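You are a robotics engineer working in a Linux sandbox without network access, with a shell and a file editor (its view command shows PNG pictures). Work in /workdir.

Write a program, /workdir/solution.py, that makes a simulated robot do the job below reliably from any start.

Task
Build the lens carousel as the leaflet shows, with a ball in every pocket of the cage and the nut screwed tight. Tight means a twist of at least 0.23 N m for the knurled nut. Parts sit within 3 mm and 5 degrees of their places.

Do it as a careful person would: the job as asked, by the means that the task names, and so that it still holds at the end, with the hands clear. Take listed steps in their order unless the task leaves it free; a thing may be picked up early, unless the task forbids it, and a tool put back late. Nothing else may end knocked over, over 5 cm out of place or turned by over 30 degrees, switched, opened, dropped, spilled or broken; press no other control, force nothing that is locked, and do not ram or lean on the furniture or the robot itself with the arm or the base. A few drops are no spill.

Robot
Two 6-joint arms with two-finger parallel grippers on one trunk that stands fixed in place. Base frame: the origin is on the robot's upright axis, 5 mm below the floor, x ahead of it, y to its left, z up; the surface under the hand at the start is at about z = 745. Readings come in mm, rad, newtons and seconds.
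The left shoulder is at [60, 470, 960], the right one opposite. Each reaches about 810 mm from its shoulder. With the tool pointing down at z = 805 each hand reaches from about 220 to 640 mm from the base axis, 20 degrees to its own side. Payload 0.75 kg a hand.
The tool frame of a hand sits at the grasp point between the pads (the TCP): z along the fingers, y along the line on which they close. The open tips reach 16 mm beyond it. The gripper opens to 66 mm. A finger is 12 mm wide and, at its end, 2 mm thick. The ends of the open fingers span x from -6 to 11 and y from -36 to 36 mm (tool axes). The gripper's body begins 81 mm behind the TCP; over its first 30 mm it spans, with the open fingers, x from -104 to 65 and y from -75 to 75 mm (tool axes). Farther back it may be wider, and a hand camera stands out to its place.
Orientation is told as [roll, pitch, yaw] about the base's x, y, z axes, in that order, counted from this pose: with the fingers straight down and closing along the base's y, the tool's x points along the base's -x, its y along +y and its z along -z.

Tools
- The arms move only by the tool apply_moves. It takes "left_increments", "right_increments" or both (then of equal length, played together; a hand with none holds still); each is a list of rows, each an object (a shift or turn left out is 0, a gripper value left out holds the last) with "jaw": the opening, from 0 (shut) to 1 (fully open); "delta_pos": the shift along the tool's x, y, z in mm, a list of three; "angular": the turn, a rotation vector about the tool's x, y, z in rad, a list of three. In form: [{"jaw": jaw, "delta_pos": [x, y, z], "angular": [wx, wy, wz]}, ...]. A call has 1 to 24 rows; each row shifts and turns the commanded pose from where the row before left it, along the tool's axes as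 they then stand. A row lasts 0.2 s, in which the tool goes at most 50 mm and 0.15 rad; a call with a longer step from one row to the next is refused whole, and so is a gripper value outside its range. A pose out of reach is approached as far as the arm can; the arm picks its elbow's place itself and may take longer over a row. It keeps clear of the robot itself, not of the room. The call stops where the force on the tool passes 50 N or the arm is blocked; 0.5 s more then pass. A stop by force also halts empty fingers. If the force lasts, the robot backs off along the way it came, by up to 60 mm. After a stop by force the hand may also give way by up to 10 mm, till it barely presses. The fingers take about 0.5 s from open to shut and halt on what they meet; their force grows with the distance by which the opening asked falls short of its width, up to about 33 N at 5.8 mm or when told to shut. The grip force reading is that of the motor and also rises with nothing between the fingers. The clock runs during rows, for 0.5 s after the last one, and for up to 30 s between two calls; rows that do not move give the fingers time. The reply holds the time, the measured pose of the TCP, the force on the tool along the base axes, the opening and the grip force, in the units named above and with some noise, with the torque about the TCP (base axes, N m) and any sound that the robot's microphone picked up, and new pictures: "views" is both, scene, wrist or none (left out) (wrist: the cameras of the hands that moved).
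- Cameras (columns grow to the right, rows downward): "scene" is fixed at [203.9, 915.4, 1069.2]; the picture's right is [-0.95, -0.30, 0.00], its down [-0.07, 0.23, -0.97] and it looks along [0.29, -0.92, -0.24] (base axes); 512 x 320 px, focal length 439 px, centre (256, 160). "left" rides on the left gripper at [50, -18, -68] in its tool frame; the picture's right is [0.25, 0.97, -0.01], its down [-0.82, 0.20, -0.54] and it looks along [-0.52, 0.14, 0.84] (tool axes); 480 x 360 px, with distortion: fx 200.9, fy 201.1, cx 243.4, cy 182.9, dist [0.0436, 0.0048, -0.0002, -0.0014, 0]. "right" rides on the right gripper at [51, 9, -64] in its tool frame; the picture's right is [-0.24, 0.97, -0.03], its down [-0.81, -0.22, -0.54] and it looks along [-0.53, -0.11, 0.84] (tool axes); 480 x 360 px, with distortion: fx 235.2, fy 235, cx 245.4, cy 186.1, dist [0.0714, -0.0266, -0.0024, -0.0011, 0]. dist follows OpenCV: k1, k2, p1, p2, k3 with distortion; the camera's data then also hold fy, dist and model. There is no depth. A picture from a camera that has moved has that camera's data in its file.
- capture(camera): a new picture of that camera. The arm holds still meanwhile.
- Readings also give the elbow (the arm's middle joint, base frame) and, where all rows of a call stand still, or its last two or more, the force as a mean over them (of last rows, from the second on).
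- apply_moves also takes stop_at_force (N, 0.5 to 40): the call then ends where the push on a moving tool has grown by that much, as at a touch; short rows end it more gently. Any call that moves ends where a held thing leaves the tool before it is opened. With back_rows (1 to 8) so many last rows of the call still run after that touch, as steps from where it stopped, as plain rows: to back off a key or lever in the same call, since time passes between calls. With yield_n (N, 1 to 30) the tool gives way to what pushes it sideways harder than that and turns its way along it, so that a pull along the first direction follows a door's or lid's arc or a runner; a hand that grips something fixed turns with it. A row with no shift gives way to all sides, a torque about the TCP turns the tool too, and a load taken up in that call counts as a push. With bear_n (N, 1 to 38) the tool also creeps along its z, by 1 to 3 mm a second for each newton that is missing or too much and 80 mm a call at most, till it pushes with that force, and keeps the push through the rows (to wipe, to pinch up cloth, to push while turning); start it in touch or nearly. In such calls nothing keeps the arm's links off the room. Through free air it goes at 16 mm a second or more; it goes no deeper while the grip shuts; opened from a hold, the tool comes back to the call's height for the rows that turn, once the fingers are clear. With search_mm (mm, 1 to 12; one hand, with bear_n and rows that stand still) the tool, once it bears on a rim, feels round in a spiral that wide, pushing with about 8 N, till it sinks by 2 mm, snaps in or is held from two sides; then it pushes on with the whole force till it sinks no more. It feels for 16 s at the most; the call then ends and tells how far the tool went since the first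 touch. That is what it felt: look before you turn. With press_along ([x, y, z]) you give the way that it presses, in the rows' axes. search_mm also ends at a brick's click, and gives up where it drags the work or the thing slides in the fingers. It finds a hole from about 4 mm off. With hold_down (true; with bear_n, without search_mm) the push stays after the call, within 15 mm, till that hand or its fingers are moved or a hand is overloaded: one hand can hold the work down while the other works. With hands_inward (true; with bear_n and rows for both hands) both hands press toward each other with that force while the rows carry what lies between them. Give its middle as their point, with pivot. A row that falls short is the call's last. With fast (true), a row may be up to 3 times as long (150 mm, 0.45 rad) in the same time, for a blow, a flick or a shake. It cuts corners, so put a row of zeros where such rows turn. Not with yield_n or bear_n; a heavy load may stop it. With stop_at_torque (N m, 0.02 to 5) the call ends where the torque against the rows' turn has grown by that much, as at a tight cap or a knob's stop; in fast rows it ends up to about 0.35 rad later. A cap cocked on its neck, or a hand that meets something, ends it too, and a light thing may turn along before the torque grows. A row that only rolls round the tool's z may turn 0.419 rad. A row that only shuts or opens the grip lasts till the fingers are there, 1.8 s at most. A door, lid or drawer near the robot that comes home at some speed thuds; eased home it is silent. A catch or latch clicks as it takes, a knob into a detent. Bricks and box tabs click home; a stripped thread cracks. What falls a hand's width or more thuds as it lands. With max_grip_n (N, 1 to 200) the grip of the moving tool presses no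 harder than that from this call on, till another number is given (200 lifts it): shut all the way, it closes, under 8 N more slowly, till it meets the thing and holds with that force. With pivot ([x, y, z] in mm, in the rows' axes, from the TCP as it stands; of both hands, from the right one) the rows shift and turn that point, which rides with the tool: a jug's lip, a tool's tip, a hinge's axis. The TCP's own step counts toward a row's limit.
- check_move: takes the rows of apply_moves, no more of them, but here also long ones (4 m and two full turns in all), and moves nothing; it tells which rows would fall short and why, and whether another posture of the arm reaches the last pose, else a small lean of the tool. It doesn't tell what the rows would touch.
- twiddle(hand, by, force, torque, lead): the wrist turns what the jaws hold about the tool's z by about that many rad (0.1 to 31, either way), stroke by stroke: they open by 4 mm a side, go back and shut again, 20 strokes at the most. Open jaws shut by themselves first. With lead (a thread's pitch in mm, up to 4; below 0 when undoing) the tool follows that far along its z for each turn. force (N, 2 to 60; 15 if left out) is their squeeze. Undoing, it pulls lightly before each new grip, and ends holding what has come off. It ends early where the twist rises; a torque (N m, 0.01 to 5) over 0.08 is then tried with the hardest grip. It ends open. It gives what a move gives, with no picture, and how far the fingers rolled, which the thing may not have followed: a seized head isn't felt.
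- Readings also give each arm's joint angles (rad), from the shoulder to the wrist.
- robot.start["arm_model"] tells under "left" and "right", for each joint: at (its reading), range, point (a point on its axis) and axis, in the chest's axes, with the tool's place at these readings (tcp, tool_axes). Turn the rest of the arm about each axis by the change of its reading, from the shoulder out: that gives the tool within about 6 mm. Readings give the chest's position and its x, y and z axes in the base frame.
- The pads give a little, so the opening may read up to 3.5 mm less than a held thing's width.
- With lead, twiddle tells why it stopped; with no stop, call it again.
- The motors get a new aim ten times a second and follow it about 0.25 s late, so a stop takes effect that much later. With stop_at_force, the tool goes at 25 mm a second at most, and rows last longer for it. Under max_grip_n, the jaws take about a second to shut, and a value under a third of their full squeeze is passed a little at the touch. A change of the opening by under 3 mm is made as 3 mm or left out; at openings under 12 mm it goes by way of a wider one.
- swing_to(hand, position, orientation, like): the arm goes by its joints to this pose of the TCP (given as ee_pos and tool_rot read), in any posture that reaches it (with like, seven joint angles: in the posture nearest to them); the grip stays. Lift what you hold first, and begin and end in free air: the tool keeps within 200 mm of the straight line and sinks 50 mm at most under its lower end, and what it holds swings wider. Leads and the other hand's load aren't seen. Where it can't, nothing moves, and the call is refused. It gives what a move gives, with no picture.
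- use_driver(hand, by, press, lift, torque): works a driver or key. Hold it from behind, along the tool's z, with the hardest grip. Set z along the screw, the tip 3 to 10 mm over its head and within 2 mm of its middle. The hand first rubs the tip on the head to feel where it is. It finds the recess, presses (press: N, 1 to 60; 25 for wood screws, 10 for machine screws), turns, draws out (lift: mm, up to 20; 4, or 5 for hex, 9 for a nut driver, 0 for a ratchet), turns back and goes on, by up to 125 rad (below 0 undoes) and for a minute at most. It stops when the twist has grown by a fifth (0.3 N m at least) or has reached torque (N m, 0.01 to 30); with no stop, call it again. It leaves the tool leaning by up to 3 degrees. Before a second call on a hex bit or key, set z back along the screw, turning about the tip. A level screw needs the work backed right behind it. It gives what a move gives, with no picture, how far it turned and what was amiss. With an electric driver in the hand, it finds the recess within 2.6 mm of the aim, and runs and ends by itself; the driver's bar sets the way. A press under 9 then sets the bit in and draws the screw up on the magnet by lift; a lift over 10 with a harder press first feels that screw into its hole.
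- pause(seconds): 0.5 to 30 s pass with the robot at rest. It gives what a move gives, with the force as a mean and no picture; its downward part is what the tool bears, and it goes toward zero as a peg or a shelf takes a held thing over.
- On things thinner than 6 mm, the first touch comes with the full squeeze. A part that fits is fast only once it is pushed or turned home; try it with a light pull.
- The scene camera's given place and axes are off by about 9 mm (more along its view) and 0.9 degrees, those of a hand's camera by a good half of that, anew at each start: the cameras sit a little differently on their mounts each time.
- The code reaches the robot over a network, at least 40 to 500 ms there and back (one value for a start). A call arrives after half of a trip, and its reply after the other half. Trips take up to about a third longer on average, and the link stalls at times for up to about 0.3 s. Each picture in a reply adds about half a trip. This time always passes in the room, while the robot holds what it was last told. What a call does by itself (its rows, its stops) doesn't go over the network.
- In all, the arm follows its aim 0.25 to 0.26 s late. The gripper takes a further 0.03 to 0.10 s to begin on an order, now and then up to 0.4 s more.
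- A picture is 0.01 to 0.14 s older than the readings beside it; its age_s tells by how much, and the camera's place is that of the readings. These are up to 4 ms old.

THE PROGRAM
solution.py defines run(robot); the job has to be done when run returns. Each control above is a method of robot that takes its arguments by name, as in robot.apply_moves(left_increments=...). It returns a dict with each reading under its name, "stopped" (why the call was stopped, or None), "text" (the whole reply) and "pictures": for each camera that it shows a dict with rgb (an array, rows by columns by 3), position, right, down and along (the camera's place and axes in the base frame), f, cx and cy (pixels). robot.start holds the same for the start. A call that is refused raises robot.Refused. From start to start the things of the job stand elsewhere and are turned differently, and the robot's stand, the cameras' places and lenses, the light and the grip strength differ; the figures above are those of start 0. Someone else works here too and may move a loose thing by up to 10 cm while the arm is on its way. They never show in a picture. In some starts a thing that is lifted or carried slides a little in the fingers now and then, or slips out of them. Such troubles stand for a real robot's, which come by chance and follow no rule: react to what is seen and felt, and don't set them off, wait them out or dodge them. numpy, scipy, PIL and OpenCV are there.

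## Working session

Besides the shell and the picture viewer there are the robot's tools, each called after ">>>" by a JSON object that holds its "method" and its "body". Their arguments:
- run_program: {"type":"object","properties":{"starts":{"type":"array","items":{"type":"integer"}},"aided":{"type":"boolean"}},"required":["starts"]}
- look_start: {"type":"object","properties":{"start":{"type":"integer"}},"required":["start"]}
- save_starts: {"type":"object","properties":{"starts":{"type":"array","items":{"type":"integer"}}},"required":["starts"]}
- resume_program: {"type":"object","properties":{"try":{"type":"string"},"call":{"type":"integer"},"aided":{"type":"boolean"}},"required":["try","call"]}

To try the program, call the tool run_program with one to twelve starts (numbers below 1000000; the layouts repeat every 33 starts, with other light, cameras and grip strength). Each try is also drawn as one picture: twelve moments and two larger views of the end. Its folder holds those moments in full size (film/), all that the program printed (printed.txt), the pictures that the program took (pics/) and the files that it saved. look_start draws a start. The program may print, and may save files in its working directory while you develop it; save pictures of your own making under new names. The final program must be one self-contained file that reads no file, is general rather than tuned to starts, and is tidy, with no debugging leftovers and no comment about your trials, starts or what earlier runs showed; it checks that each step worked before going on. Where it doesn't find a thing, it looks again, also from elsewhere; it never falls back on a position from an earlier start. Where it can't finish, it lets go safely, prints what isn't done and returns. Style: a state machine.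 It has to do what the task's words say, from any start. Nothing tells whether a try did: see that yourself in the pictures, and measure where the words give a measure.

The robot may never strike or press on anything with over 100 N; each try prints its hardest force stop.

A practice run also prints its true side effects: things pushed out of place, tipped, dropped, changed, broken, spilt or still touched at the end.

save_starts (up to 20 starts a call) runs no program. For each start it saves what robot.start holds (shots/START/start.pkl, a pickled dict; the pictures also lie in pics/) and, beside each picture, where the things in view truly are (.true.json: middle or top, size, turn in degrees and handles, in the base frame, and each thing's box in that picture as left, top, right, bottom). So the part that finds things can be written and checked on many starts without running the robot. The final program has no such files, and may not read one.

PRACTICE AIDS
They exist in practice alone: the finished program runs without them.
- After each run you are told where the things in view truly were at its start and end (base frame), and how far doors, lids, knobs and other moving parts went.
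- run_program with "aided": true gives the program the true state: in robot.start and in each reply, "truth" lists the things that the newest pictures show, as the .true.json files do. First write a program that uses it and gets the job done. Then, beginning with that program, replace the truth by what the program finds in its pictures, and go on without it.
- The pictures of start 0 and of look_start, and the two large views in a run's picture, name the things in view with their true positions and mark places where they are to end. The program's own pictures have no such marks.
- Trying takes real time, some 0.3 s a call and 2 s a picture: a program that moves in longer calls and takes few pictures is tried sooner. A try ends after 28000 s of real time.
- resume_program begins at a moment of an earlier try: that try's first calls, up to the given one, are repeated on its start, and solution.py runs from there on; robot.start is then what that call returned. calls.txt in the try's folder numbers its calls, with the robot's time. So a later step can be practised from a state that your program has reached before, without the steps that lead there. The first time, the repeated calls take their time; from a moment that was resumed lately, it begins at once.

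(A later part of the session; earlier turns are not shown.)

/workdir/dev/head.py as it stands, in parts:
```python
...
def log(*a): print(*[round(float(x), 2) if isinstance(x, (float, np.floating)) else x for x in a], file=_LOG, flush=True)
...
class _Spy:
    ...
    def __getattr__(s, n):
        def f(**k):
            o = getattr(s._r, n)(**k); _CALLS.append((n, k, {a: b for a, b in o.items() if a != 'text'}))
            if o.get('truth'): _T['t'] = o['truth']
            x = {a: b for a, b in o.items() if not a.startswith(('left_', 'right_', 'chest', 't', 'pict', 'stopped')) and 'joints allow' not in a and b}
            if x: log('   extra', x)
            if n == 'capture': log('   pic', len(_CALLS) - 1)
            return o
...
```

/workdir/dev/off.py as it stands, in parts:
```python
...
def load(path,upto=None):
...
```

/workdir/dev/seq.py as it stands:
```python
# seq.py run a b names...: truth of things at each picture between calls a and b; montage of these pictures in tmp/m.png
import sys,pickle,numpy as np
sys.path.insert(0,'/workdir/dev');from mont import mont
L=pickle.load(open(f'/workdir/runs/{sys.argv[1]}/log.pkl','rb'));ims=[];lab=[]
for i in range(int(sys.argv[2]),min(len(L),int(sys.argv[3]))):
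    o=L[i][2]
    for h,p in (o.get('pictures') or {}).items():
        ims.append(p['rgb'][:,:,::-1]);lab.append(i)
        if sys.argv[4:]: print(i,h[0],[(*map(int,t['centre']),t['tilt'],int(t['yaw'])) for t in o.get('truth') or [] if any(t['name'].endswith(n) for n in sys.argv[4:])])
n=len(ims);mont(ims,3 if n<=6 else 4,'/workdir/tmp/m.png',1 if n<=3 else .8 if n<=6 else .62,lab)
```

```bash
cd /workdir && sed -n "24,34p;56,92p" runs/020_start33/log.txt | cut -c1-320;  python dev/seq.py 020_start33 93 103 race; cp tmp/m.png tmp/m1.png; python dev/seq.py 020_start33 396 402; python -c "
import cv2,numpy as np
a=cv2.imread('tmp/m1.png');b=cv2.imread('tmp/m.png');w=max(a.shape[1],b.shape[1])
cv2.imwrite('tmp/m.png',np.vstack([np.pad(x,((0,0),(0,w-x.shape[1]),(0,0))) for x in (a,b)]))"
```

```text
  base [464.8  14.5 744.6] 168.59 [(466, 14, 745, 0, 78)]
  found platter [([459, 332, 753], 0.77)]
  found cage [([517, -337, 753], 0.84)]
  found race [([471, -181, 762], 0.8)]
  found disc [([342, -160, 752], 0.75)]
  found nut [([320, -258, 754], 0.85)]
  found washer [([343, -337, 760], 0.8)]
  found bush [([388, -265, 755], 0.74)]
  found ball [([322, 415, 757], 0.7), ([324, 323, 757], 0.7), ([343, 365, 754], 0.61), ([395, 220, 753], 0.59), ([330, 179, 754], 0.5), ([506, 153, 744], 0.38), ([552, 219, 753], 0.35)]
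== fetch_base left race 59.5 38
  shift [-35.  45.   0.] [646.0, 553.0]
== choose left race 104.1 62
  costs [0.1224, inf]
   mv l [280.  500.  974.9] e [-0.3 -2.6  5. ] trim [ 0.6 -1.   4.4] F [2.5, -0.3, -0.4] 66.0
== inspect right race 31.0 63
   mv r [416.2  -6.  874.2] e [-3.5  0.1 -1.3] trim [-0.3 -2.2  2. ] F [-3.3, -3.1, -0.2] 66.0
   mv r [368.5  26.9 874.2] e [-1.   1.6 -5. ] trim [ 2.1 -2.3  2.9] F [2.2, 6.2, -0.1] 66.0
  stack [426.3  59.6 746.6] moved [-0.9 -1.3  1.7] 0.87 [(429, 59, 745, 0, 78)]
  seat? race [ 0.8  1.1 -1.7] 2.85 0.09 0.2 [(473, -181, 762, 0, 76)]
== choose right race 114.7 67
  costs [0.0924, inf]
== take right race 114.7 67
   mv r [ 430.2 -173.2  849.2] e [ 3.9 -4.1  2.4] trim [ 2.8 -3.4  6.4] F [4.1, 3.2, -0.5] 66.0
   mv r [ 464.7 -222.3  849.2] e [0.2 0.7 1.2] trim [ 0.1 -0.5  4.8] F [-2.1, -1.0, 0.8] 66.0
  close race [ 471.  -181.1  762.3] d [-0.2 -0.   0.6] 0.44 0.81 lead 0.8 [(473, -181, 762, 0, 76)]
  plan 0.12 [  61.2   24.  -100. ]
   mv r [ 497.8 -216.4  814.6] e [-1.5  1.9  0.5] trim [-0.  -1.   3.9] F [0.8, 0.8, 1.8] 40.1
   mv r [ 497.8 -216.4  786.1] e [-1.3 -0.2 -1.1] trim [ 1.  -2.3  3.6] F [0.5, 0.6, 1.0] 40.1
   mv r [ 497.8 -216.4  774.1] e [-0.9 -0.4 -0.5] trim [ 1.9 -2.2  4.3] F [-2.9, -1.1, 1.5] 40.1
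   mv r [ 497.8 -216.4  764.4] e [ 0.5 -0.  -0.1] trim [ 2.2 -2.1  4.5] F [-4.1, -2.2, 1.5] 40.1
  grip race -1.21 e [ 0.7  0.1 -0.2]
   mv r [ 497.8 -216.4  794.4] e [-2.2 -2.2 -5.2] trim [ 2.  -2.1  4.5] F [0.0, 0.0, -4.4] 21.1
  load race [-0.4 -0.6  0.2] at [ 2.1 44.1  1.7] tilt 1.21 score 0.59 [ 469.1 -183.5  787.9] [(471, -183, 787, 1, 76)]
== thread_on right race 129.1 79
   mv r [ 495.9 -218.6  828.5] e [-0.7 -0.9 -0.7] trim [ 3.6 -0.5  8.2] F [-0.4, 0.9, -3.7] 21.1
   mv r [443.4  18.8 852. ] e [-1.  -1.3  0.1] trim [4.1 0.1 8.6] F [-2.8, -5.4, -3.0] 21.1
  load race [-0.1  0.   0. ] at [ 2.1 44.1  1.7] tilt 0.87 score 0.62 [425.5  57.7 848.9] [(428, 58, 845, 2, 62)]
  stack [426.8  59.4 746.6] moved [ 0.5 -0.2 -0. ] 0.85 [(429, 59, 745, 0, 78)]
   mv r [444.1  18.8 844. ] e [4.2 0.1 1. ] trim [4.8 1.  8.5] F [-4.2, -7.4, -2.5] 20.9
   mv r [444.1  18.8 776.1] e [-0.2  0.3  0.1] trim [1.8 0.9 7.8] F [1.9, 2.0, 0.2] 20.9
   mv r [444.1  18.8 765.1] e [0.2 1.2 5.4] trim [1.9 0.8 7.8] F [-5.4, -5.8, 4.6] 20.9
   mv r [444.1  18.8 771.1] e [-0.8 -0.2 -0.6] trim [1.9 0.8 7.8] F [-1.8, -1.9, 6.5] 20.9 press 11.707342312196028
   mv r [443.4  18.5 771.1] e [-0.   0.1 -0.6] trim [2.  0.9 7.8] F [1.7, 2.5, 5.5] 20.9 press 11.707342312196028
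   mv r [444.6  17.7 771.1] e [-1.5  0.5 -0.5] trim [2.  0.8 7.8] F [0.4, 2.7, 6.1] 20.9 press 11.707342312196028
   mv r [445.6  18.8 771.1] e [-2.  -1.5 -1.7] trim [2.4 0.8 7.8] F [-0.7, -1.5, 3.1] 20.9 press 11.707342312196028
   mv r [444.1  18.8 771.1] e [-0.3 -1.7 -1.3] trim [2.8 1.  7.8] F [-1.3, 0.2, -4.4] 20.9 press 4
   mv r [443.9  17.2 769.8] e [0.8 1.  0.1] trim [2.8 1.  7.8] F [4.8, 7.0, 0.8] 20.9
   mv r [445.2  18.  846.6] e [ 0.8  0.5 -3.2] trim [2.8 1.  7.8] F [0.4, 1.2, -2.7] 25.9
95 r [(430, 61, 765, 0, 62)]
97 r [(430, 61, 765, 0, 62)]
99 r [(430, 61, 765, 0, 62)]
101 r [(430, 61, 765, 0, 62)]
```

View /workdir/tmp/m.png

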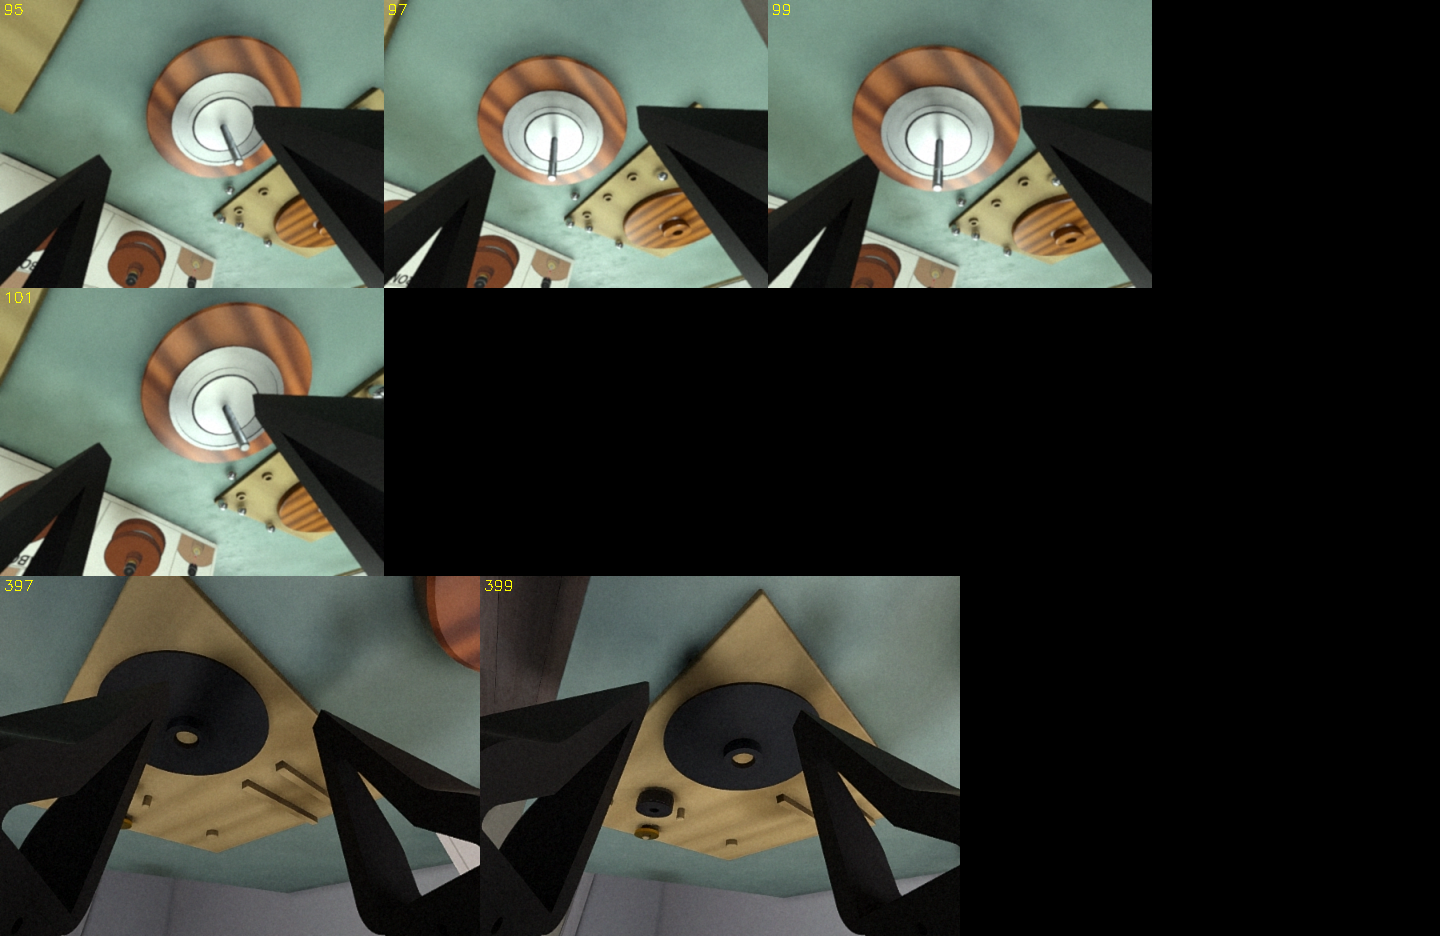

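```bash
cd /workdir && sed -n "34,50p;528,556p" runs/020_start35/log.txt | grep -v 'stops so far' | cut -c1-200; grep -n '^==' runs/020_start35/log.txt | awk -F: '$1>575' | cut -d' ' -f2,3,4,6 | tr '\n' ';' | cut -c1-2500
```

```text
  shift [-50. -25.   0.] [662.0, 546.0]
   mv l [445.3  95.2 852.8] e [-1.4  0.1 -2.6] trim [-1.  -0.6  2.8] F [-4.1, 3.4, -0.3] 65.9
   mv l [484.7 140.5 852.8] e [ 1.7  0.8 -2.8] trim [-0.  -0.7  4.7] F [4.7, -3.7, -1.1] 65.9
  stack [485.6 100.4 731.4] moved [-0.5  0.9 -0.1] 0.81 [(482, 102, 731, 0, -79)]
   mv l [485.6 100.4 833.6] e [-2.9 -0.7  2.3] trim [-1.2 -1.3  6.6] F [-4.9, 4.1, 0.2] 30.0
   mv l [485.6 100.4 809.6] e [ 0.5 -0.7  0.5] trim [ 0.8 -0.8  5.1] F [-0.3, -0.5, 1.9] 30.0
   mv l [485.6 100.4 797.6] e [ 0.8 -1.4  2. ] trim [ 0.5 -0.3  4.7] F [1.3, -0.8, 0.9] 30.0
   mv l [485.6 100.4 797.6] e [0.8 0.2 0.3] trim [0.2 0.2 4. ] F [2.4, -2.8, 0.1] 30.0
   mv l [485.6 100.4 767.6] e [1.3 0.7 0.5] trim [-0.1  0.1  3.9] F [1.0, -1.3, 1.2] 30.0
  grip base -0.42 e [ 0.4 -0.2  0.3]
   mv l [436.2  74.5 767.6] e [24.2 22.4  0.1] trim [-0.6 -0.1  3.9] F [9.9, 1.3, 0.8] 8.3
   mv l [449.1  87.4 831.4] e [-1.1  1.2 -3.3] trim [-0.6 -0.1  3.9] F [1.6, -0.1, -2.0] 30.2
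== inspect left race 87.7 52
   mv l [419.4  94.  852.7] e [ 1.  -2.1  1.4] trim [ 0.2 -1.   6.2] F [4.6, -4.3, -0.2] 65.9
   mv l [460.3 137.9 852.7] e [1.5 0.8 1.1] trim [-0.5  0.5  5.3] F [-0.3, -1.5, 0.2] 65.9
  stack [457.   94.1 731.4] moved [-3.3 -2.8 -0. ] 0.79 [(454, 95, 731, 0, -75)]
  seat? race [ 0.7 -0.  -3.3] 1.16 0.0 0.0 [(471, -108, 749, 0, -93)]
   mv l [350.  104.2 853.4] e [-2.3 -1.8  1.2] trim [-1.3 -0.8  4.8] F [-1.2, 1.1, -2.8] 65.9
  stack [390.6 103.  732.1] moved [-0.4 -0.6 -0. ] 0.81 [(388, 103, 731, 0, -76)]
  pockets 37* 31* 35* 34* 44* 40* 40* 37* 28*
== choose left disc 626.5 481
  costs [0.32320000000000004, 0.0852]
== take left disc 626.5 481
   mv l [331.5 -52.  819.4] e [ 0.7  0.2 -5.1] trim [0.4 0.5 4. ] F [-3.6, 6.5, 0.1] 65.9
   mv l [279.5 -76.2 819.4] e [-1.3 -1.6 -4. ] trim [-0.1  0.3  7.5] F [3.5, -9.1, -1.4] 65.9
  close disc [ 325.2 -106.6  740.4] d [-0.7  1.2  0. ] 0.92 0.8 lead 0.77 [(324, -106, 741, 0, -175)]
  plan 0.12 [-114.   24.  100.]
   mv l [ 325.9 -108.1  774.1] e [4.7 3.4 0.2] trim [ 0.8  1.4 10.3] F [1.4, -1.3, 1.9] 46.1
   mv l [ 325.9 -108.1  771. ] e [ 1.  -1.1  3. ] trim [-2.5 -1.  10.2] F [-1.9, 3.6, 0.6] 46.1
   mv l [ 325.9 -108.1  759. ] e [ 1.5 -1.2  3. ] trim [-3.2 -0.2  8.1] F [-2.8, 4.4, 0.9] 46.1
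   mv l [ 325.9 -108.1  759. ] e [-1.2  2.7 -1.5] trim [-3.7  0.2  7. ] F [-3.9, 7.2, 1.3] 46.1
   mv l [ 325.9 -108.1  759. ] e [-0.8  0.6 -1.3] trim [-3.3 -0.7  7.6] F [-1.0, 1.8, 0.5] 46.1
   mv l [ 325.9 -108.1  745.5] e [-1.   0.2  0.5] trim [-3.1 -0.9  8. ] F [-2.8, 4.5, 1.6] 46.1
  grip disc -1.02 e [-0.3  0.6  0.1]
   mv l [ 325.9 -108.1  775.5] e [ -3.8   9.8 -27.2] trim [-2.6 -1.   8. ] F [2.9, -5.9, -9.4] 28.8
  load disc [ 0.7 -0.5 -0.4] at [ 2.9 -0.5  4.4] tilt 1.99 score 0.71 [320.8 -96.7 743.4] [(320, -97, 740, 2, -175)]
== thread_on left disc 641.5 495
   stop left stopped in row 3 (left hand): the arm was blocked; the commanded pose is now the measured one
!! TROUBLE stopped in row 3 (left hand): the arm was blocked; the commanded pose is now the measured one
== recover left disc 643.1 496
   stop left stopped in row 4 (left hand): the arm was blocked; the commanded pose is now the measured one
!! TROUBLE stopped in row 4 (left hand): the arm was blocked; the commanded pose is now the measured one
== recover left disc 644.9 497
recover left disc 503;inspect left disc 514;choose left disc 521;take left disc 521;thread_on left disc 538;recover left disc 539;inspect left disc 550;choose left disc 555;take left disc 555;thread_on left disc 571;recover left disc 572;inspect left disc 581;choose left disc 586;take left disc 586;thread_on left disc 599;recover left disc 600;inspect left disc 607;choose left disc 612;take left disc 612;thread_on left disc 626;recover left disc 627;inspect left disc 634;choose left disc 639;take left disc 639;thread_on left disc 652;recover left disc 653;inspect left disc 663;choose left disc 668;take left disc 668;thread_on left disc 681;recover left disc 683;inspect left disc 694;choose left disc 699;take left disc 699;thread_on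 left disc 711;inspect left disc 728;choose left platter 733;take left platter 733;choose left platter 737;search left platter 737;choose left platter 741;take left platter 741;thread_on left platter 752;inspect left platter 766;choose left washer 771;inspect right washer 772;choose right washer 776;take right washer 776;choose right washer 780;search right washer 780;choose right washer 784;take right washer 784;thread_on right washer 796;inspect right washer 807;choose right washer 812;search right washer 812;survey left washer 970;fetch_base left washer 1007;inspect left washer 1007;choose left nut 1011;inspect right nut 1012;choose right nut 1016;take right nut 1016;thread_on right nut 1027;inspect right nut 1042;screw right [] 1047;recover left nut 1069;recover left nut 1070;recover left nut 1071;recover left nut 1072;recover left nut 1073;recover left nut 1074;recover left nut 1075;recover left nut 1076;recover left nut 1077;recover left nut 1078;
```

```bash
cd /workdir && sed -n "556,660p" runs/020_start35/log.txt | grep -v 'stops so far\|  stop \|TROUBLE' | cut -c1-160 | grep -v '^   mv.*\(65.9\|66.0\)$' | head -50;  python dev/seq.py 020_start35 482 540 disc; ls runs/020_start35/film
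```

```text
== recover left disc 646.7 498
== recover left disc 648.5 499
== recover left disc 650.2 500
== recover left disc 652.0 501
== recover left disc 653.7 502
== recover left disc 655.8 503
   mv l [249.2  22.7 920.9] e [-0.3 -6.   0.9] trim [-0.  -6.6 13.6] F [0.1, -0.4, -6.1] 28.8
   mv l [669.6 389.3 920.9] e [ -3.4   2.2 -12.7] trim [ 0.2 -2.4 13. ] F [11.5, -1.0, -3.8] 28.8
   mv l [677.4 388.3 762. ] e [-4.7 -7.2  2.1] trim [ 2.5 -3.9 18.6] F [1.0, 0.2, -3.0] 28.8
   mv l [677.4 388.3 745. ] e [ 1.7 -6.3  6.5] trim [ 5.8  1.1 17.2] F [-5.3, -1.3, 0.9] 28.8
   mv l [677.4 388.3 745. ] e [ 1.5 -6.2  6.4] trim [ 5.2  3.3 14.9] F [-4.4, -0.7, 1.6] 28.8
   mv l [677.4 388.3 745. ] e [-1.7 -2.8 -0.2] trim [ 4.7  5.5 12.7] F [-6.1, -0.3, -1.1] 29.0
   mv l [677.4 388.3 745. ] e [-1.4 -1.6 -1. ] trim [ 5.3  6.5 12.7] F [3.2, -0.8, 0.5] 28.8
   mv l [677.4 388.3 737. ] e [-1.7 -0.2 -0.1] trim [ 5.8  7.  13.1] F [-4.6, -0.2, 1.4] 28.8 press 2
   mv l [675.8 388.1 736.9] e [-0.2  0.1 -0.2] trim [ 5.8  7.  13.1] F [8.8, -2.0, -1.7] 28.8
   mv l [676.7 392.3 832.1] e [ 0.9  6.1 -1.7] trim [ 5.8  7.  13.1] F [0.3, 0.6, -2.1] 37.8
== inspect left disc 673.2 514
   mv l [677.5 398.2 879.7] e [1.8 2.  1.8] trim [ 5.1  2.8 14.2] F [-1.5, 1.0, -2.3] 65.8
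   mv l [394.2 143.9 879.7] e [ 1.4 -1.9 11.1] trim [ 3.8  1.4 13. ] F [4.1, -3.5, -0.5] 65.8
   mv l [394.2 143.9 853.4] e [-0.2  3.6  5.6] trim [2.9 2.7 7.4] F [1.0, 0.3, 1.2] 65.8
   mv l [349.6 103.7 853.4] e [-2.2  0.6  1.7] trim [3.  0.2 3.5] F [-2.2, 2.1, -0.4] 65.8
  stack [390.7 102.9 732.1] moved [ 0.1 -0.   0. ] 0.81 [(388, 103, 731, 0, -76)]
  seat? disc [-3.3  1.  -6. ] 0.73 0.62 1.0 [(670, 390, 731, 0, -117)]
== choose left disc 681.5 521
  costs [inf, 0.02353206103984811]
== take left disc 681.5 521
   mv l [602.  367.1 859.1] e [ 1.6  4.3 -5.8] trim [ 4.5 -0.2  2.3] F [-6.7, 1.1, -0.2] 65.8
   mv l [603.3 368.7 871.1] e [-0.7 -1.4 -4.5] trim [ 3.4 -3.3  6.3] F [0.2, -0.7, -3.0] 65.8
   mv l [633.3 422.2 871.1] e [ 0.5 -1.2 -1.1] trim [ 3.9 -2.3  9.4] F [-8.2, 0.9, -1.1] 65.8
   mv l [643.2 421.4 811.1] e [ 2.4 -1.6  3.8] trim [ 3.5 -1.4 10.2] F [0.6, 0.6, 1.0] 65.8
  close disc [675.5 387.5 731.2] d [ 1.6 -0.3 -0.7] 0.59 0.69 lead 0.71 [(670, 390, 731, 0, -117)]
  plan 0.05 [  6.7  16.  100. ]
   mv l [643.7 420.  822.1] e [-3.   0.4 -5.8] trim [ 1.9 -0.3  7.5] F [5.7, -0.8, -1.1] 45.8
   mv l [674.6 387.9 822.1] e [-0.8 -3.5  2.4] trim [ 4.  -0.6 11.6] F [-5.0, 0.8, 0.4] 45.8
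   mv l [676.6 387.6 761.3] e [-1.2 -0.2  0. ] trim [4.6 1.8 9.9] F [1.7, -1.0, 1.4] 45.8
   mv l [676.6 387.6 749.3] e [-0.3  0.1 -1. ] trim [5.4 2.  9.9] F [-6.9, 0.9, 0.6] 45.8
   mv l [676.6 387.6 735.8] e [ 2.2 -1.5  1.9] trim [ 5.5  2.  10.2] F [-2.8, 0.2, 0.9] 45.8
   mv l [676.6 387.6 734.3] e [ 0.5 -1.1  0.1] trim [ 4.7  2.6 10.2] F [8.4, -2.1, 4.3] 45.6
   mv l [676.6 387.6 735.7] e [ 0.6 -1.1 -1.3] trim [ 4.5  3.  10.2] F [2.3, -1.6, 4.9] 45.6
  grip disc -0.52 e [ 0.4  0.5 -1.3]
   mv l [676.6 387.6 765.8] e [ -9.9   2.2 -30.5] trim [ 4.2  3.4 10.2] F [10.5, -2.3, -8.2] 29.3
  load disc [ 0.7  0.5 -0.2] at [ 2.8 -0.1  2.8] tilt 0.95 score 0.64 [664.3 389.6 732.2] [(659, 392, 731, 1, -117)]
== thread_on left disc 700.2 538
== recover left disc 701.8 539
   mv l [648.7 392.8 777. ] e [ -8.    2.1 -43.6] trim [ 9.8  1.9 15.8] F [19.2, -2.3, -14.3] 29.3
   mv l [663.1 553.3 777. ] e [ -0.5 -26.1 -42.8] trim [15.4  0.4 21.4] F [24.1, -0.4, -5.8] 29.3
482 l [(324, -106, 747, 0, -175)]
484 l [(324, -106, 747, 0, -175)]
494 l [(320, -97, 750, 2, -175)]
518 l [(670, 390, 737, 0, -117)]
520 l [(670, 390, 737, 0, -117)]
522 l [(670, 390, 737, 0, -117)]
526 l [(670, 390, 737, 0, -117)]
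537 l [(659, 392, 739, 1, -117)]
00_0s.png
01_49s.png
02_100s.png
03_154s.png
04_223s.png
05_343s.png
06_471s.png
07_684s.png
08_801s.png
09_984s.png
10_1151s.png
11_1388s.png
```

View /workdir/tmp/m.png

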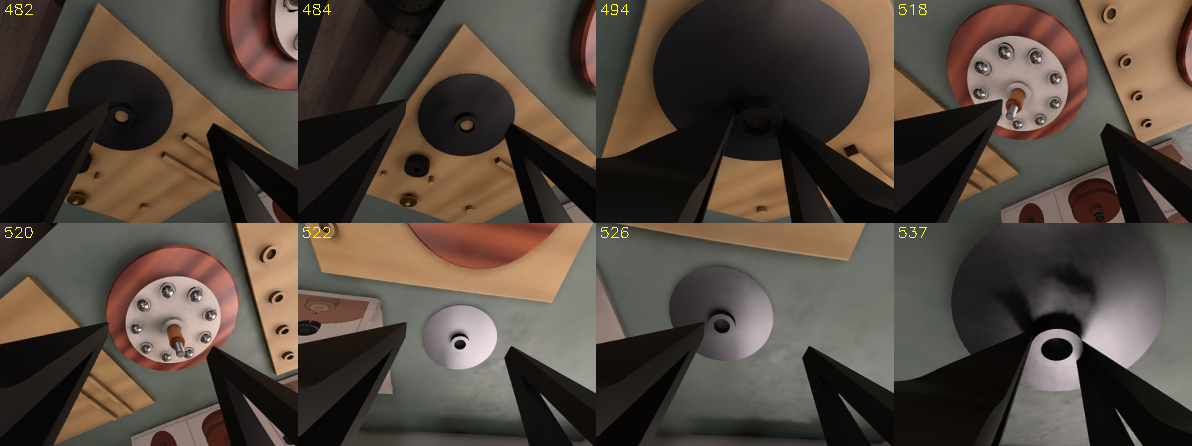

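```bash
cd /workdir && cat > tmp/j.py <<'E'
import pickle,sys,numpy as np
np.set_printoptions(precision=3,suppress=True,linewidth=200)
L=pickle.load(open(f'runs/{sys.argv[1]}/log.pkl','rb'));s=sys.argv[2]
for a in sys.argv[3:]:
  a,b=map(int,a.split('-'))
  for i in range(a,b):
    n,k,o=L[i];r=k.get(s+'_increments',[])
    print(i,len(r),np.round(sum((np.array(x.get('delta_pos',[0,0,0])) for x in r),np.zeros(3))),round(o['time'],1),np.array(o[s+'_joint angles'])[[0,1,3,4,5,6]],o[s+'_ee_pos'],o[s+'_force'],o[s+'_ft_torque'],o[s+'_grip_width'])
E
python tmp/j.py 020_start35 left 492-505 535-541 709-714; python - <<'E'
import pickle
L=pickle.load(open('/workdir/runs/020_start35/log.pkl','rb'))
print({k:v for k,v in L[495][2].items() if k not in('truth','pictures')})
print([t for t in L[494][2]['truth'] if 'disc' in t['name']])
E
```

```text
492 1 [0. 0. 0.] 639.5 [ 1.115  1.107  0.747  0.051  1.065 -0.028] [328.4, -96.8, 762.5] [-4.7, 7.7, 3.6] [-0.1, 0.03, -0.02] 28.8
493 3 [-14.  -2. -44.] 640.7 [ 1.114  1.1    0.745  0.051  1.122 -0.031] [324.7, -88.3, 765.6] [2.9, -5.9, -9.4] [-0.14, -0.05, 0.03] 28.8
494 1 [0. 0. 0.] 641.5 [ 1.114  1.1    0.745  0.051  1.122 -0.031] [324.7, -88.3, 765.6] [3.0, -6.7, -9.9] [-0.14, -0.04, 0.04] 28.8
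495 3 [ -9.  -3. -57.] 643.1 [ 1.114  1.098  0.686  0.051  1.267 -0.031] [318.8, -77.3, 780.9] [-1.6, 1.2, -3.7] [0.06, -0.02, 0.0] 28.8
496 7 [  -7.  -14. -195.] 644.9 [ 1.114  1.075  0.77   0.054  1.297 -0.037] [307.4, -56.4, 770.3] [-1.9, 2.8, -3.1] [-0.05, -0.08, 0.01] 28.8
497 8 [   3.  -16. -205.] 646.7 [ 1.115  1.061  0.798  0.056  1.353 -0.038] [299.1, -41.8, 770.2] [0.4, 2.3, -2.4] [0.02, 0.04, -0.01] 28.8
498 7 [  11.  -16. -193.] 648.5 [ 1.117  1.054  0.789  0.066  1.445 -0.042] [289.6, -30.3, 778.5] [0.4, -1.7, -2.7] [0.08, -0.02, 0.02] 28.8
499 7 [  25.  -18. -183.] 650.2 [ 1.119  1.04   0.857  0.072  1.47  -0.037] [277.9, -11.3, 769.5] [0.9, -0.6, -3.3] [0.09, 0.06, -0.01] 28.8
500 7 [  32.  -18. -176.] 652.0 [ 1.121  1.035  0.852  0.082  1.555 -0.03 ] [269.3, -0.5, 778.5] [2.1, -3.0, -4.1] [0.05, 0.0, 0.0] 28.8
501 7 [  42.  -19. -165.] 653.7 [ 1.121  1.026  0.85   0.093  1.641 -0.024] [261.3, 11.2, 789.0] [1.1, -2.1, -3.3] [0.03, -0.01, 0.0] 28.8
502 7 [  50.  -19. -152.] 655.8 [ 1.121  1.     0.766  0.105  1.812 -0.017] [257.0, 15.7, 833.3] [1.0, -2.0, -2.2] [0.1, -0.02, -0.01] 28.8
503 5 [  50.  -17. -117.] 657.7 [1.122 0.908 0.581 0.119 2.066 0.002] [254.4, 17.4, 941.0] [0.1, -0.4, -6.1] [-0.09, -0.05, 0.01] 28.8
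504 23 [-97. 574. -61.] 662.9 [ 0.089  0.901  0.597  0.099  1.471 -0.037] [661.6, 396.4, 925.8] [11.5, -1.0, -3.8] [-0.05, 0.12, -0.01] 28.8
535 1 [0. 0. 0.] 698.1 [0.117 1.166 0.654 0.024 1.182 0.185] [673.3, 393.5, 751.7] [-3.2, 0.3, 1.4] [-0.09, -0.26, 0.04] 29.3
536 4 [-11.  -4. -45.] 699.5 [0.117 1.162 0.653 0.023 1.236 0.192] [663.6, 394.7, 752.8] [10.5, -2.3, -8.2] [-0.11, -0.26, 0.01] 29.3
537 1 [0. 0. 0.] 700.2 [0.117 1.162 0.653 0.023 1.236 0.192] [663.6, 394.7, 752.8] [11.2, -1.3, -8.4] [-0.07, -0.23, 0.03] 29.3
538 6 [   1.   -3. -127.] 701.8 [0.115 1.145 0.691 0.028 1.29  0.194] [646.6, 397.1, 752.1] [-2.4, 1.2, -1.0] [0.06, 0.19, -0.01] 29.3
539 2 [-15.  -3. -68.] 702.8 [0.113 1.145 0.689 0.026 1.326 0.192] [639.0, 398.7, 751.6] [19.2, -2.3, -14.3] [-0.1, -0.16, 0.05] 29.3
540 7 [-36. 157.  -5.] 704.8 [-0.131  1.119  0.747  0.093  1.182 -0.016] [659.0, 531.1, 752.5] [24.1, -0.4, -5.8] [0.18, 0.4, 0.22] 29.3
709 4 [ -2.  -3. -44.] 903.6 [-0.23   0.942  1.035  0.058  1.208 -0.033] [592.8, 583.7, 770.0] [0.7, -0.5, -6.9] [0.03, -0.1, -0.04] 29.3
710 1 [0. 0. 0.] 904.4 [-0.23   0.942  1.035  0.058  1.21  -0.033] [592.5, 583.6, 770.1] [0.6, -0.6, -6.5] [0.01, -0.15, -0.01] 29.3
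711 2 [  2.  -2. -30.] 905.5 [-0.229  0.89   1.035  0.058  1.264 -0.028] [591.5, 582.9, 799.7] [0.1, 0.1, -6.6] [0.06, -0.09, 0.01] 29.3
712 18 [  77. -538.  -32.] 909.7 [ 0.822  0.618  1.339  0.014  1.25  -0.023] [390.0, 110.9, 858.1] [4.9, -4.8, -5.2] [-0.13, -0.08, -0.01] 29.3
713 1 [0. 0. 0.] 910.5 [ 0.82   0.618  1.339  0.014  1.25  -0.023] [390.4, 111.3, 858.1] [5.0, -4.7, -5.0] [-0.08, -0.09, 0.03] 29.3
{'stopped': 'stopped in row 3 (left hand): the arm was blocked; the commanded pose is now the measured one', 'time': 643.1, 'left_ee_pos': [318.8, -77.3, 780.9], 'left_tool_rot': [-0.047, -0.092, -1.129], 'left_force': [-1.6, 1.2, -3.7], 'left_ft_torque': [0.06, -0.02, 0.0], 'left_grip_width': 28.8, 'left_finger_force': 32.5, 'left_joint angles': [1.114, 1.098, 0.0, 0.686, 0.051, 1.267, -0.031], 'left_elbow': [190.0, 205.8, 1042.9], 'right_ee_pos': [278.4, -496.3, 981.5], 'right_tool_rot': [0.034, -0.024, 0.073], 'right_force': [0.2, -1.3, 0.2], 'right_ft_torque': [0.0, 0.05, -0.02], 'right_grip_width': 65.9, 'right_finger_force': 0.2, 'right_joint angles': [-0.154, -0.44, 0.0, 2.265, 0.038, 1.3, -0.239], 'right_elbow': [-13.1, -459.1, 1257.1], "left joints allow a turn about the tool's z of": [2.967, -2.967], 'chest position': [0.1, -0.0, 960.0], 'chest axes': [[1.0, 0.0, 0.0], [0.0, 1.0, 0.0], [0.0, 0.0, 1.0]], 'stops so far': 1, 'stopped in row 3 (left hand)': 'the arm was blocked; the commanded pose is now the measured one'}
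[{'name': 'thrust disc', 'centre': [320.0, -97.0, 750.0], 'size': [120.0, 120.0, 12.0], 'yaw': -175.0, 'tilt': 2, 'foot_top_z': [740.0, 759.0]}]
```

```bash
cd /workdir && cat > tmp/lift.py <<'E'
import re,glob,numpy as np
num=lambda s:np.array([float(x) for x in re.findall(r'-?\d+\.?\d*',s)])
for f in sorted(glob.glob('runs/0[12][90]*/log.txt')):
    L=[l for l in open(f) if 'extra' not in l];t=0;size=0
    for i,l in enumerate(L):
        if l.startswith('  base'): size=num(l)[3]/170
        if l.startswith('=='): t=l.split()[-2]
        if l.startswith('  plan'): lean=num(l)[2]/100
        if l.startswith('  grip') and l.split()[1] in('race','disc','platter') and L[i+1].startswith('   mv'):
            v=num(L[i+1]);s=L[i+1].split()[1];r=np.hypot(v[0]-60,v[1]-(470 if s=='l' else -470))
            print(f[5:16],round(size,2),t,l.split()[1],s,'r',int(r),'rw',int(r-216*np.sin(lean)),'ez',v[5],'F',v[9:12])
E
python tmp/lift.py
```

```text
019_start33 0.99 110.7 race r r 507 rw 456 ez -5.9 F [ 0.7  0.3 -5.1]
019_start35 1.06 104.0 race r r 551 rw 451 ez -10.4 F [ 1.3  0.8 -5.8]
019_start37 0.99 115.1 race r r 455 rw 455 ez -3.4 F [ 1.1  0.3 -5. ]
019_start44 0.93 111.9 race l r 698 rw 583 ez -11.4 F [ 6.1 -6.6 -4.7]
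019_start44 0.93 765.1 disc l r 593 rw 575 ez -4.0 F [ 1.1 -1.6 -3. ]
019_start44 0.93 821.0 platter l r 386 rw 386 ez -1.2 F [-0.7  0.1 -4.6]
020_start33 0.99 114.7 race r r 505 rw 454 ez -5.2 F [ 0.   0.  -4.4]
020_start35 1.06 180.9 race r r 552 rw 484 ez -4.8 F [ 3.7  2.9 -5.9]
020_start35 1.06 626.5 disc l r 636 rw 584 ez -27.2 F [ 2.9 -5.9 -9.4]
020_start35 1.06 681.5 disc l r 622 rw 587 ez -30.5 F [10.5 -2.3 -8.2]
020_start35 1.06 721.0 disc l r 610 rw 576 ez -11.3 F [ 8.5  1.  -7. ]
020_start35 1.06 756.6 disc l r 596 rw 579 ez -15.2 F [ 7.4  0.8 -7.5]
020_start35 1.06 788.3 disc l r 595 rw 577 ez -14.8 F [ 1.   0.1 -8. ]
020_start35 1.06 820.8 disc l r 596 rw 579 ez -11.9 F [ 6.7  1.4 -5.9]
020_start35 1.06 854.4 disc l r 583 rw 583 ez -11.4 F [ 6.2  0.7 -6. ]
020_start35 1.06 890.2 disc l r 551 rw 551 ez -12.3 F [ 0.7 -0.5 -6.9]
020_start35 1.06 936.3 platter l r 407 rw 407 ez -3.4 F [ 0.1 -0.1 -4.4]
020_start37 0.98 113.8 race r r 455 rw 455 ez -4.4 F [ 0.5  0.6 -4.7]
020_start37 0.98 666.4 disc r r 399 rw 399 ez -2.0 F [ 0.5 -0.8 -4.6]
020_start37 0.98 718.4 platter l r 514 rw 514 ez -7.7 F [ 0.4 -0.7 -5.9]
020_start41 0.97 100.8 race l r 588 rw 588 ez -9.5 F [ 1.3 -0.7 -5.1]
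020_start44 0.94 112.2 race l r 698 rw 583 ez -10.8 F [ 0.  -0.9 -4. ]
020_start44 0.94 162.4 race l r 452 rw 418 ez -2.2 F [ 0.2  0.  -4.4]
020_start44 0.94 826.6 disc l r 593 rw 576 ez -5.0 F [ 0.3 -0.7 -2.6]
020_start44 0.94 872.9 platter l r 387 rw 387 ez -1.9 F [ 0.4 -0.1 -5. ]
020_start44 0.94 908.7 platter l r 391 rw 391 ez -1.2 F [ 1.1  0.6 -6.1]
020_start45 1.0 105.6 race r r 585 rw 518 ez -7.5 F [ 0.2  0.8 -4.6]
020_start45 1.0 153.7 race l r 522 rw 522 ez -5.5 F [-0.3 -0.4 -4.8]
020_start45 1.0 849.4 disc r r 461 rw 377 ez -1.7 F [ 1.   0.2 -5.8]
020_start45 1.0 896.9 platter l r 377 rw 377 ez -0.5 F [-0.1  1.1 -2. ]
020_start45 1.0 923.2 platter l r 377 rw 377 ez -0.6 F [ 0.1  0.1 -4.8]
```

```bash
cd /workdir && python tmp/j.py 020_start35 left 568-574 596-602 678-684 707-710 | cut -c1-150
```

```text
568 1 [0. 0. 0.] 736.4 [-0.164  1.091  0.812  0.061  1.094 -0.033] [660.1, 558.8, 751.0] [-5.9, -1.3, 2.4] [-0.12, 0.1, -0.01] 29.3
569 4 [-10.  -2. -45.] 737.8 [-0.166  1.052  0.817  0.063  1.138 -0.035] [657.2, 558.3, 770.5] [8.5, 1.0, -7.0] [0.03, -0.12, 0.01] 29.3
570 1 [0. 0. 0.] 738.6 [-0.166  1.052  0.817  0.063  1.138 -0.035] [657.2, 558.3, 770.5] [8.7, 1.6, -6.6] [0.02, -0.11, 0.02] 29.3
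571 3 [ -8.  -4. -66.] 740.3 [-0.168  1.051  0.764  0.061  1.297 -0.031] [641.1, 556.0, 785.6] [-0.4, -0.1, -3.4] [-0.07, 0.09, 0.01] 29.3
572 1 [ -6.   1. -28.] 741.4 [-0.169  1.054  0.744  0.059  1.333 -0.031] [638.7, 557.0, 789.1] [0.0, 0.4, -6.1] [-0.02, -0.15, 0.04] 29.3
573 2 [-5. 14.  0.] 742.4 [-0.19   0.969  0.913  0.051  1.138 -0.026] [642.5, 573.1, 791.2] [9.5, 2.4, -5.5] [-0.03, 0.09, 0.0] 29.3
596 1 [0. 0. 0.] 769.8 [-0.188  1.114  0.756  0.059  1.213 -0.028] [646.0, 570.2, 751.9] [-5.0, -1.2, 1.2] [0.26, 0.28, 0.07] 29.3
597 4 [ -2.  -1. -41.] 771.3 [-0.188  1.087  0.754  0.063  1.271 -0.035] [640.1, 568.7, 767.1] [7.4, 0.8, -7.5] [0.01, -0.13, 0.06] 29.3
598 1 [0. 0. 0.] 772.1 [-0.188  1.087  0.754  0.063  1.271 -0.035] [639.9, 568.7, 767.1] [8.2, 0.4, -7.0] [-0.02, -0.12, -0.01] 29.3
599 3 [ -7.  -5. -83.] 773.8 [-0.188  1.086  0.661  0.059  1.45  -0.031] [629.0, 566.6, 795.2] [1.0, 0.2, -2.2] [-0.05, 0.06, 0.02] 29.3
600 1 [-20.   2. -17.] 774.8 [-0.192  1.086  0.674  0.061  1.36  -0.024] [643.8, 570.9, 791.2] [4.0, 1.3, -5.6] [-0.07, 0.14, -0.06] 29.3
601 1 [ 6.  1. 29.] 775.6 [-0.192  1.082  0.712  0.061  1.306 -0.037] [645.5, 572.3, 782.8] [0.4, -0.3, -3.6] [-0.01, 0.09, 0.01] 29.3
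678 1 [0. 0. 0.] 866.8 [-0.192  1.129  0.723  0.061  1.309 -0.037] [632.9, 569.5, 752.0] [-5.4, -1.1, 2.2] [0.33, -0.27, -0.01] 29.3
679 4 [ -4.  -2. -47.] 868.2 [-0.192  1.096  0.724  0.061  1.361 -0.035] [628.5, 568.9, 771.0] [6.2, 0.7, -6.0] [0.02, -0.09, 0.02] 29.3
680 1 [0. 0. 0.] 869.0 [-0.192  1.096  0.724  0.061  1.361 -0.035] [628.4, 568.9, 771.0] [6.4, 0.4, -7.8] [0.0, -0.13, -0.01] 29.3
681 3 [  4.  -5. -79.] 870.3 [-0.192  1.049  0.646  0.061  1.546 -0.028] [619.5, 566.6, 822.4] [12.1, 2.6, -9.8] [0.04, -0.11, -0.01] 29.3
682 18 [  94. -527.   12.] 871.9 [-0.028  1.023  0.88   0.054  1.396 -0.04 ] [600.0, 474.4, 770.6] [-4.5, 1.1, -3.4] [-0.1, -0.15, 0.02] 29.3
683 2 [ -4.  -3. -50.] 872.9 [-0.028  0.972  0.866  0.051  1.424 -0.049] [607.0, 474.9, 802.3] [0.8, 0.1, -7.4] [-0.05, -0.11, 0.03] 29.3
707 2 [-4.  1. 10.] 900.8 [-0.23   0.976  1.037  0.058  1.147 -0.03 ] [598.0, 585.2, 751.1] [-6.2, -1.5, 0.8] [-0.03, 0.09, 0.02] 46.1
708 1 [0. 0. 0.] 902.2 [-0.23   0.977  1.037  0.059  1.145 -0.033] [598.2, 584.9, 750.8] [-5.2, -1.5, 1.4] [-0.14, 0.09, 0.02] 29.3
709 4 [ -2.  -3. -44.] 903.6 [-0.23   0.942  1.035  0.058  1.208 -0.033] [592.8, 583.7, 770.0] [0.7, -0.5, -6.9] [0.03, -0.1, -0.04] 29.3
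```

```bash
cd /workdir && sed -i "s/'pict', 'stopped'))/'pict', 'stop'))/" dev/head.py; sed -n "732,800p" runs/020_start44/log.txt | grep -v 'stops so far' | cut -c1-170 | grep -v '^   mv.*\(65.9\|66.0\)$'; echo; sed -n "674,712p" runs/020_start45/log.txt | grep -v 'stops so far' | cut -c1-170 | grep -v '^   mv.*\(65.9\|66.0\|66.1\)$'
```

```text
  costs [inf, -0.03]
== take left platter 872.9 562
  close platter [447.1 485.3 746. ] d [ 1.4  0.1 -1.4] 0.19 0.72 lead 0.71 [(450, 485, 746, 0, -29)]
  plan 0.0 [  4.   0. 100.]
   mv l [447.2 485.3 786.9] e [-0.8  0.1  0.1] trim [ 0.1 -0.1  1.8] F [-2.0, 0.1, 1.1] 58.0
   mv l [447.2 485.3 774.9] e [2.3 0.2 1.5] trim [ 0.6 -0.1  1.7] F [-0.8, 0.1, 1.2] 58.0
   mv l [447.2 485.3 774.9] e [-0.9  0.4 -0.2] trim [-0.2 -0.2  1.2] F [0.1, 0.2, 1.1] 58.0
   mv l [447.2 485.3 758.6] e [-0.5  0.1 -0.3] trim [ 0.1 -0.3  1.2] F [0.5, 0.3, 0.4] 58.0
  grip platter -2.53 e [ 0.1 -0.1 -0.7]
   mv l [447.2 485.3 788.6] e [-0.2 -0.2 -1.9] trim [ 0.3 -0.4  1.2] F [0.4, -0.1, -5.0] 39.6
  load platter [ 0.2 -0.  -0.4] at [ 0.2  0.  11.6] tilt 0.17 score 0.7 [446.4 485.1 775.1] [(450, 486, 774, 0, -30)]
== thread_on left platter 890.1 574
   mv l [446.8 485.1 829.6] e [-2.1  0.3  0.6] trim [ 0.5 -0.2  2.6] F [-0.3, -0.7, -5.3] 39.6
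   stop left stopped in row 6 (left hand): the held thing left the tool; the commanded pose is now the measured one
!! TROUBLE stopped in row 6 (left hand): the held thing left the tool; the commanded pose is now the measured one
== recover left platter 894.0 576
   mv l [434.6 344.1 840. ] e [ 1.4 -0.2  1. ] trim [ 1.9 -0.4  2.2] F [0.5, -1.0, -2.3] 10.0
== inspect left platter 896.3 578
  stack [356.3 194.6 740. ] moved [-0.2 -0.   0. ] 0.75 [(362, 195, 738, 0, -60)]
  seat? platter [ 1.3 -0.5 -2.6] 1.34 0.09 0.17 [(449, 403, 751, 1, -45)]
== choose left platter 903.1 583
== search left platter 903.1 583
  search [434.4 344.5 749. ] [([446.0, 403.0, 754.0], 0.73)] [(449, 403, 751, 1, -45)]
== choose left platter 908.7 587
  costs [inf, -0.03]
== take left platter 908.7 587
  close platter [445.8 402.8 752.8] d [ 0.1 -0.  -0.7] 0.72 0.76 lead 0.73 [(449, 403, 751, 1, -45)]
  plan 0.0 [-17.2   0.  100. ]
   mv l [445.8 402.6 793.7] e [ 0.2 -0.7 -0.5] trim [0.5 1.1 2. ] F [-3.1, 0.2, 1.4] 58.0

  stack [436.7  66.3 747.4] moved [-0.7 -0.8  0.7] 0.8 [(434, 69, 745, 0, -162)]
  seat? platter [ 0.1 -0.5 -2.5] 2.36 0.1 0.26 [(409, 334, 755, 0, 64)]
== choose left platter 896.9 640
  costs [inf, -0.03]
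== take left platter 896.9 640
  close platter [411.1 331.6 755.7] d [-0.9  0.7  0.5] 0.52 0.8 lead 0.8 [(409, 334, 755, 0, 64)]
  plan 0.0 [-37.6   0.  100. ]
   mv l [411.2 331.6 798.2] e [-0.7 -2.  -1.8] trim [1.5 2.6 2.3] F [-2.1, 1.3, 0.6] 61.0
   mv l [411.2 331.6 786.2] e [ 0.  -0.6  0. ] trim [2.  4.  3.6] F [0.6, 0.4, 0.4] 61.0
   mv l [411.2 331.6 769.2] e [ 0.   2.  -0.9] trim [2.  4.2 3.6] F [-0.1, -0.2, 1.5] 61.0
   mv l [411.2 331.6 770.1] e [ 0.4  1.  -0.5] trim [2.  3.4 3.6] F [1.3, -0.5, -1.7] 61.0
  grip platter -1.27 e [ 0.4 -0.4  0.7]
   mv l [411.2 331.6 799.2] e [ 0.4  0.6 -0.5] trim [1.8 3.  3.6] F [-0.1, 1.1, -2.0] 44.4
   stop left stopped in row 1 (left hand): the held thing left the tool; the commanded pose is now the measured one
!! TROUBLE stopped in row 1 (left hand): the held thing left the tool; the commanded pose is now the measured one
== recover left platter 909.9 652
   mv l [412.4 331.9 847.4] e [-0.   1.6  2.3] trim [1.5 2.6 3.9] F [-0.1, -0.3, -2.2] 10.0
== inspect left platter 912.4 654
  stack [436.7  66.1 747.2] moved [-0.  -0.1 -0.2] 0.81 [(434, 69, 745, 0, -162)]
  seat? platter [-0.1 -0.  -1. ] 2.61 0.1 0.23 [(408, 334, 755, 0, 64)]
== choose left platter 918.1 659
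== search left platter 918.1 659
  search [411.8 332.4 756.2] [([411.0, 332.0, 755.0], 0.79)] [(408, 334, 755, 0, 64)]
== choose left platter 923.2 663
  costs [inf, -0.03]
== take left platter 923.2 663
  close platter [411.  331.5 755.7] d [ 0.2 -0.1  0.3] 0.4 0.79 lead 0.79 [(408, 334, 755, 0, 64)]
  plan 0.0 [-37.6   0.  100. ]
   mv l [411.1 331.5 798.2] e [-2.1 -0.8 -3.3] trim [ 0.7 -1.5  0.2] F [-2.3, 1.0, 0.8] 61.0
   mv l [411.1 331.5 786.2] e [ 1.3 -1.2 -0.7] trim [ 2.2 -1.   2.5] F [-1.3, 0.5, 1.4] 61.0
```

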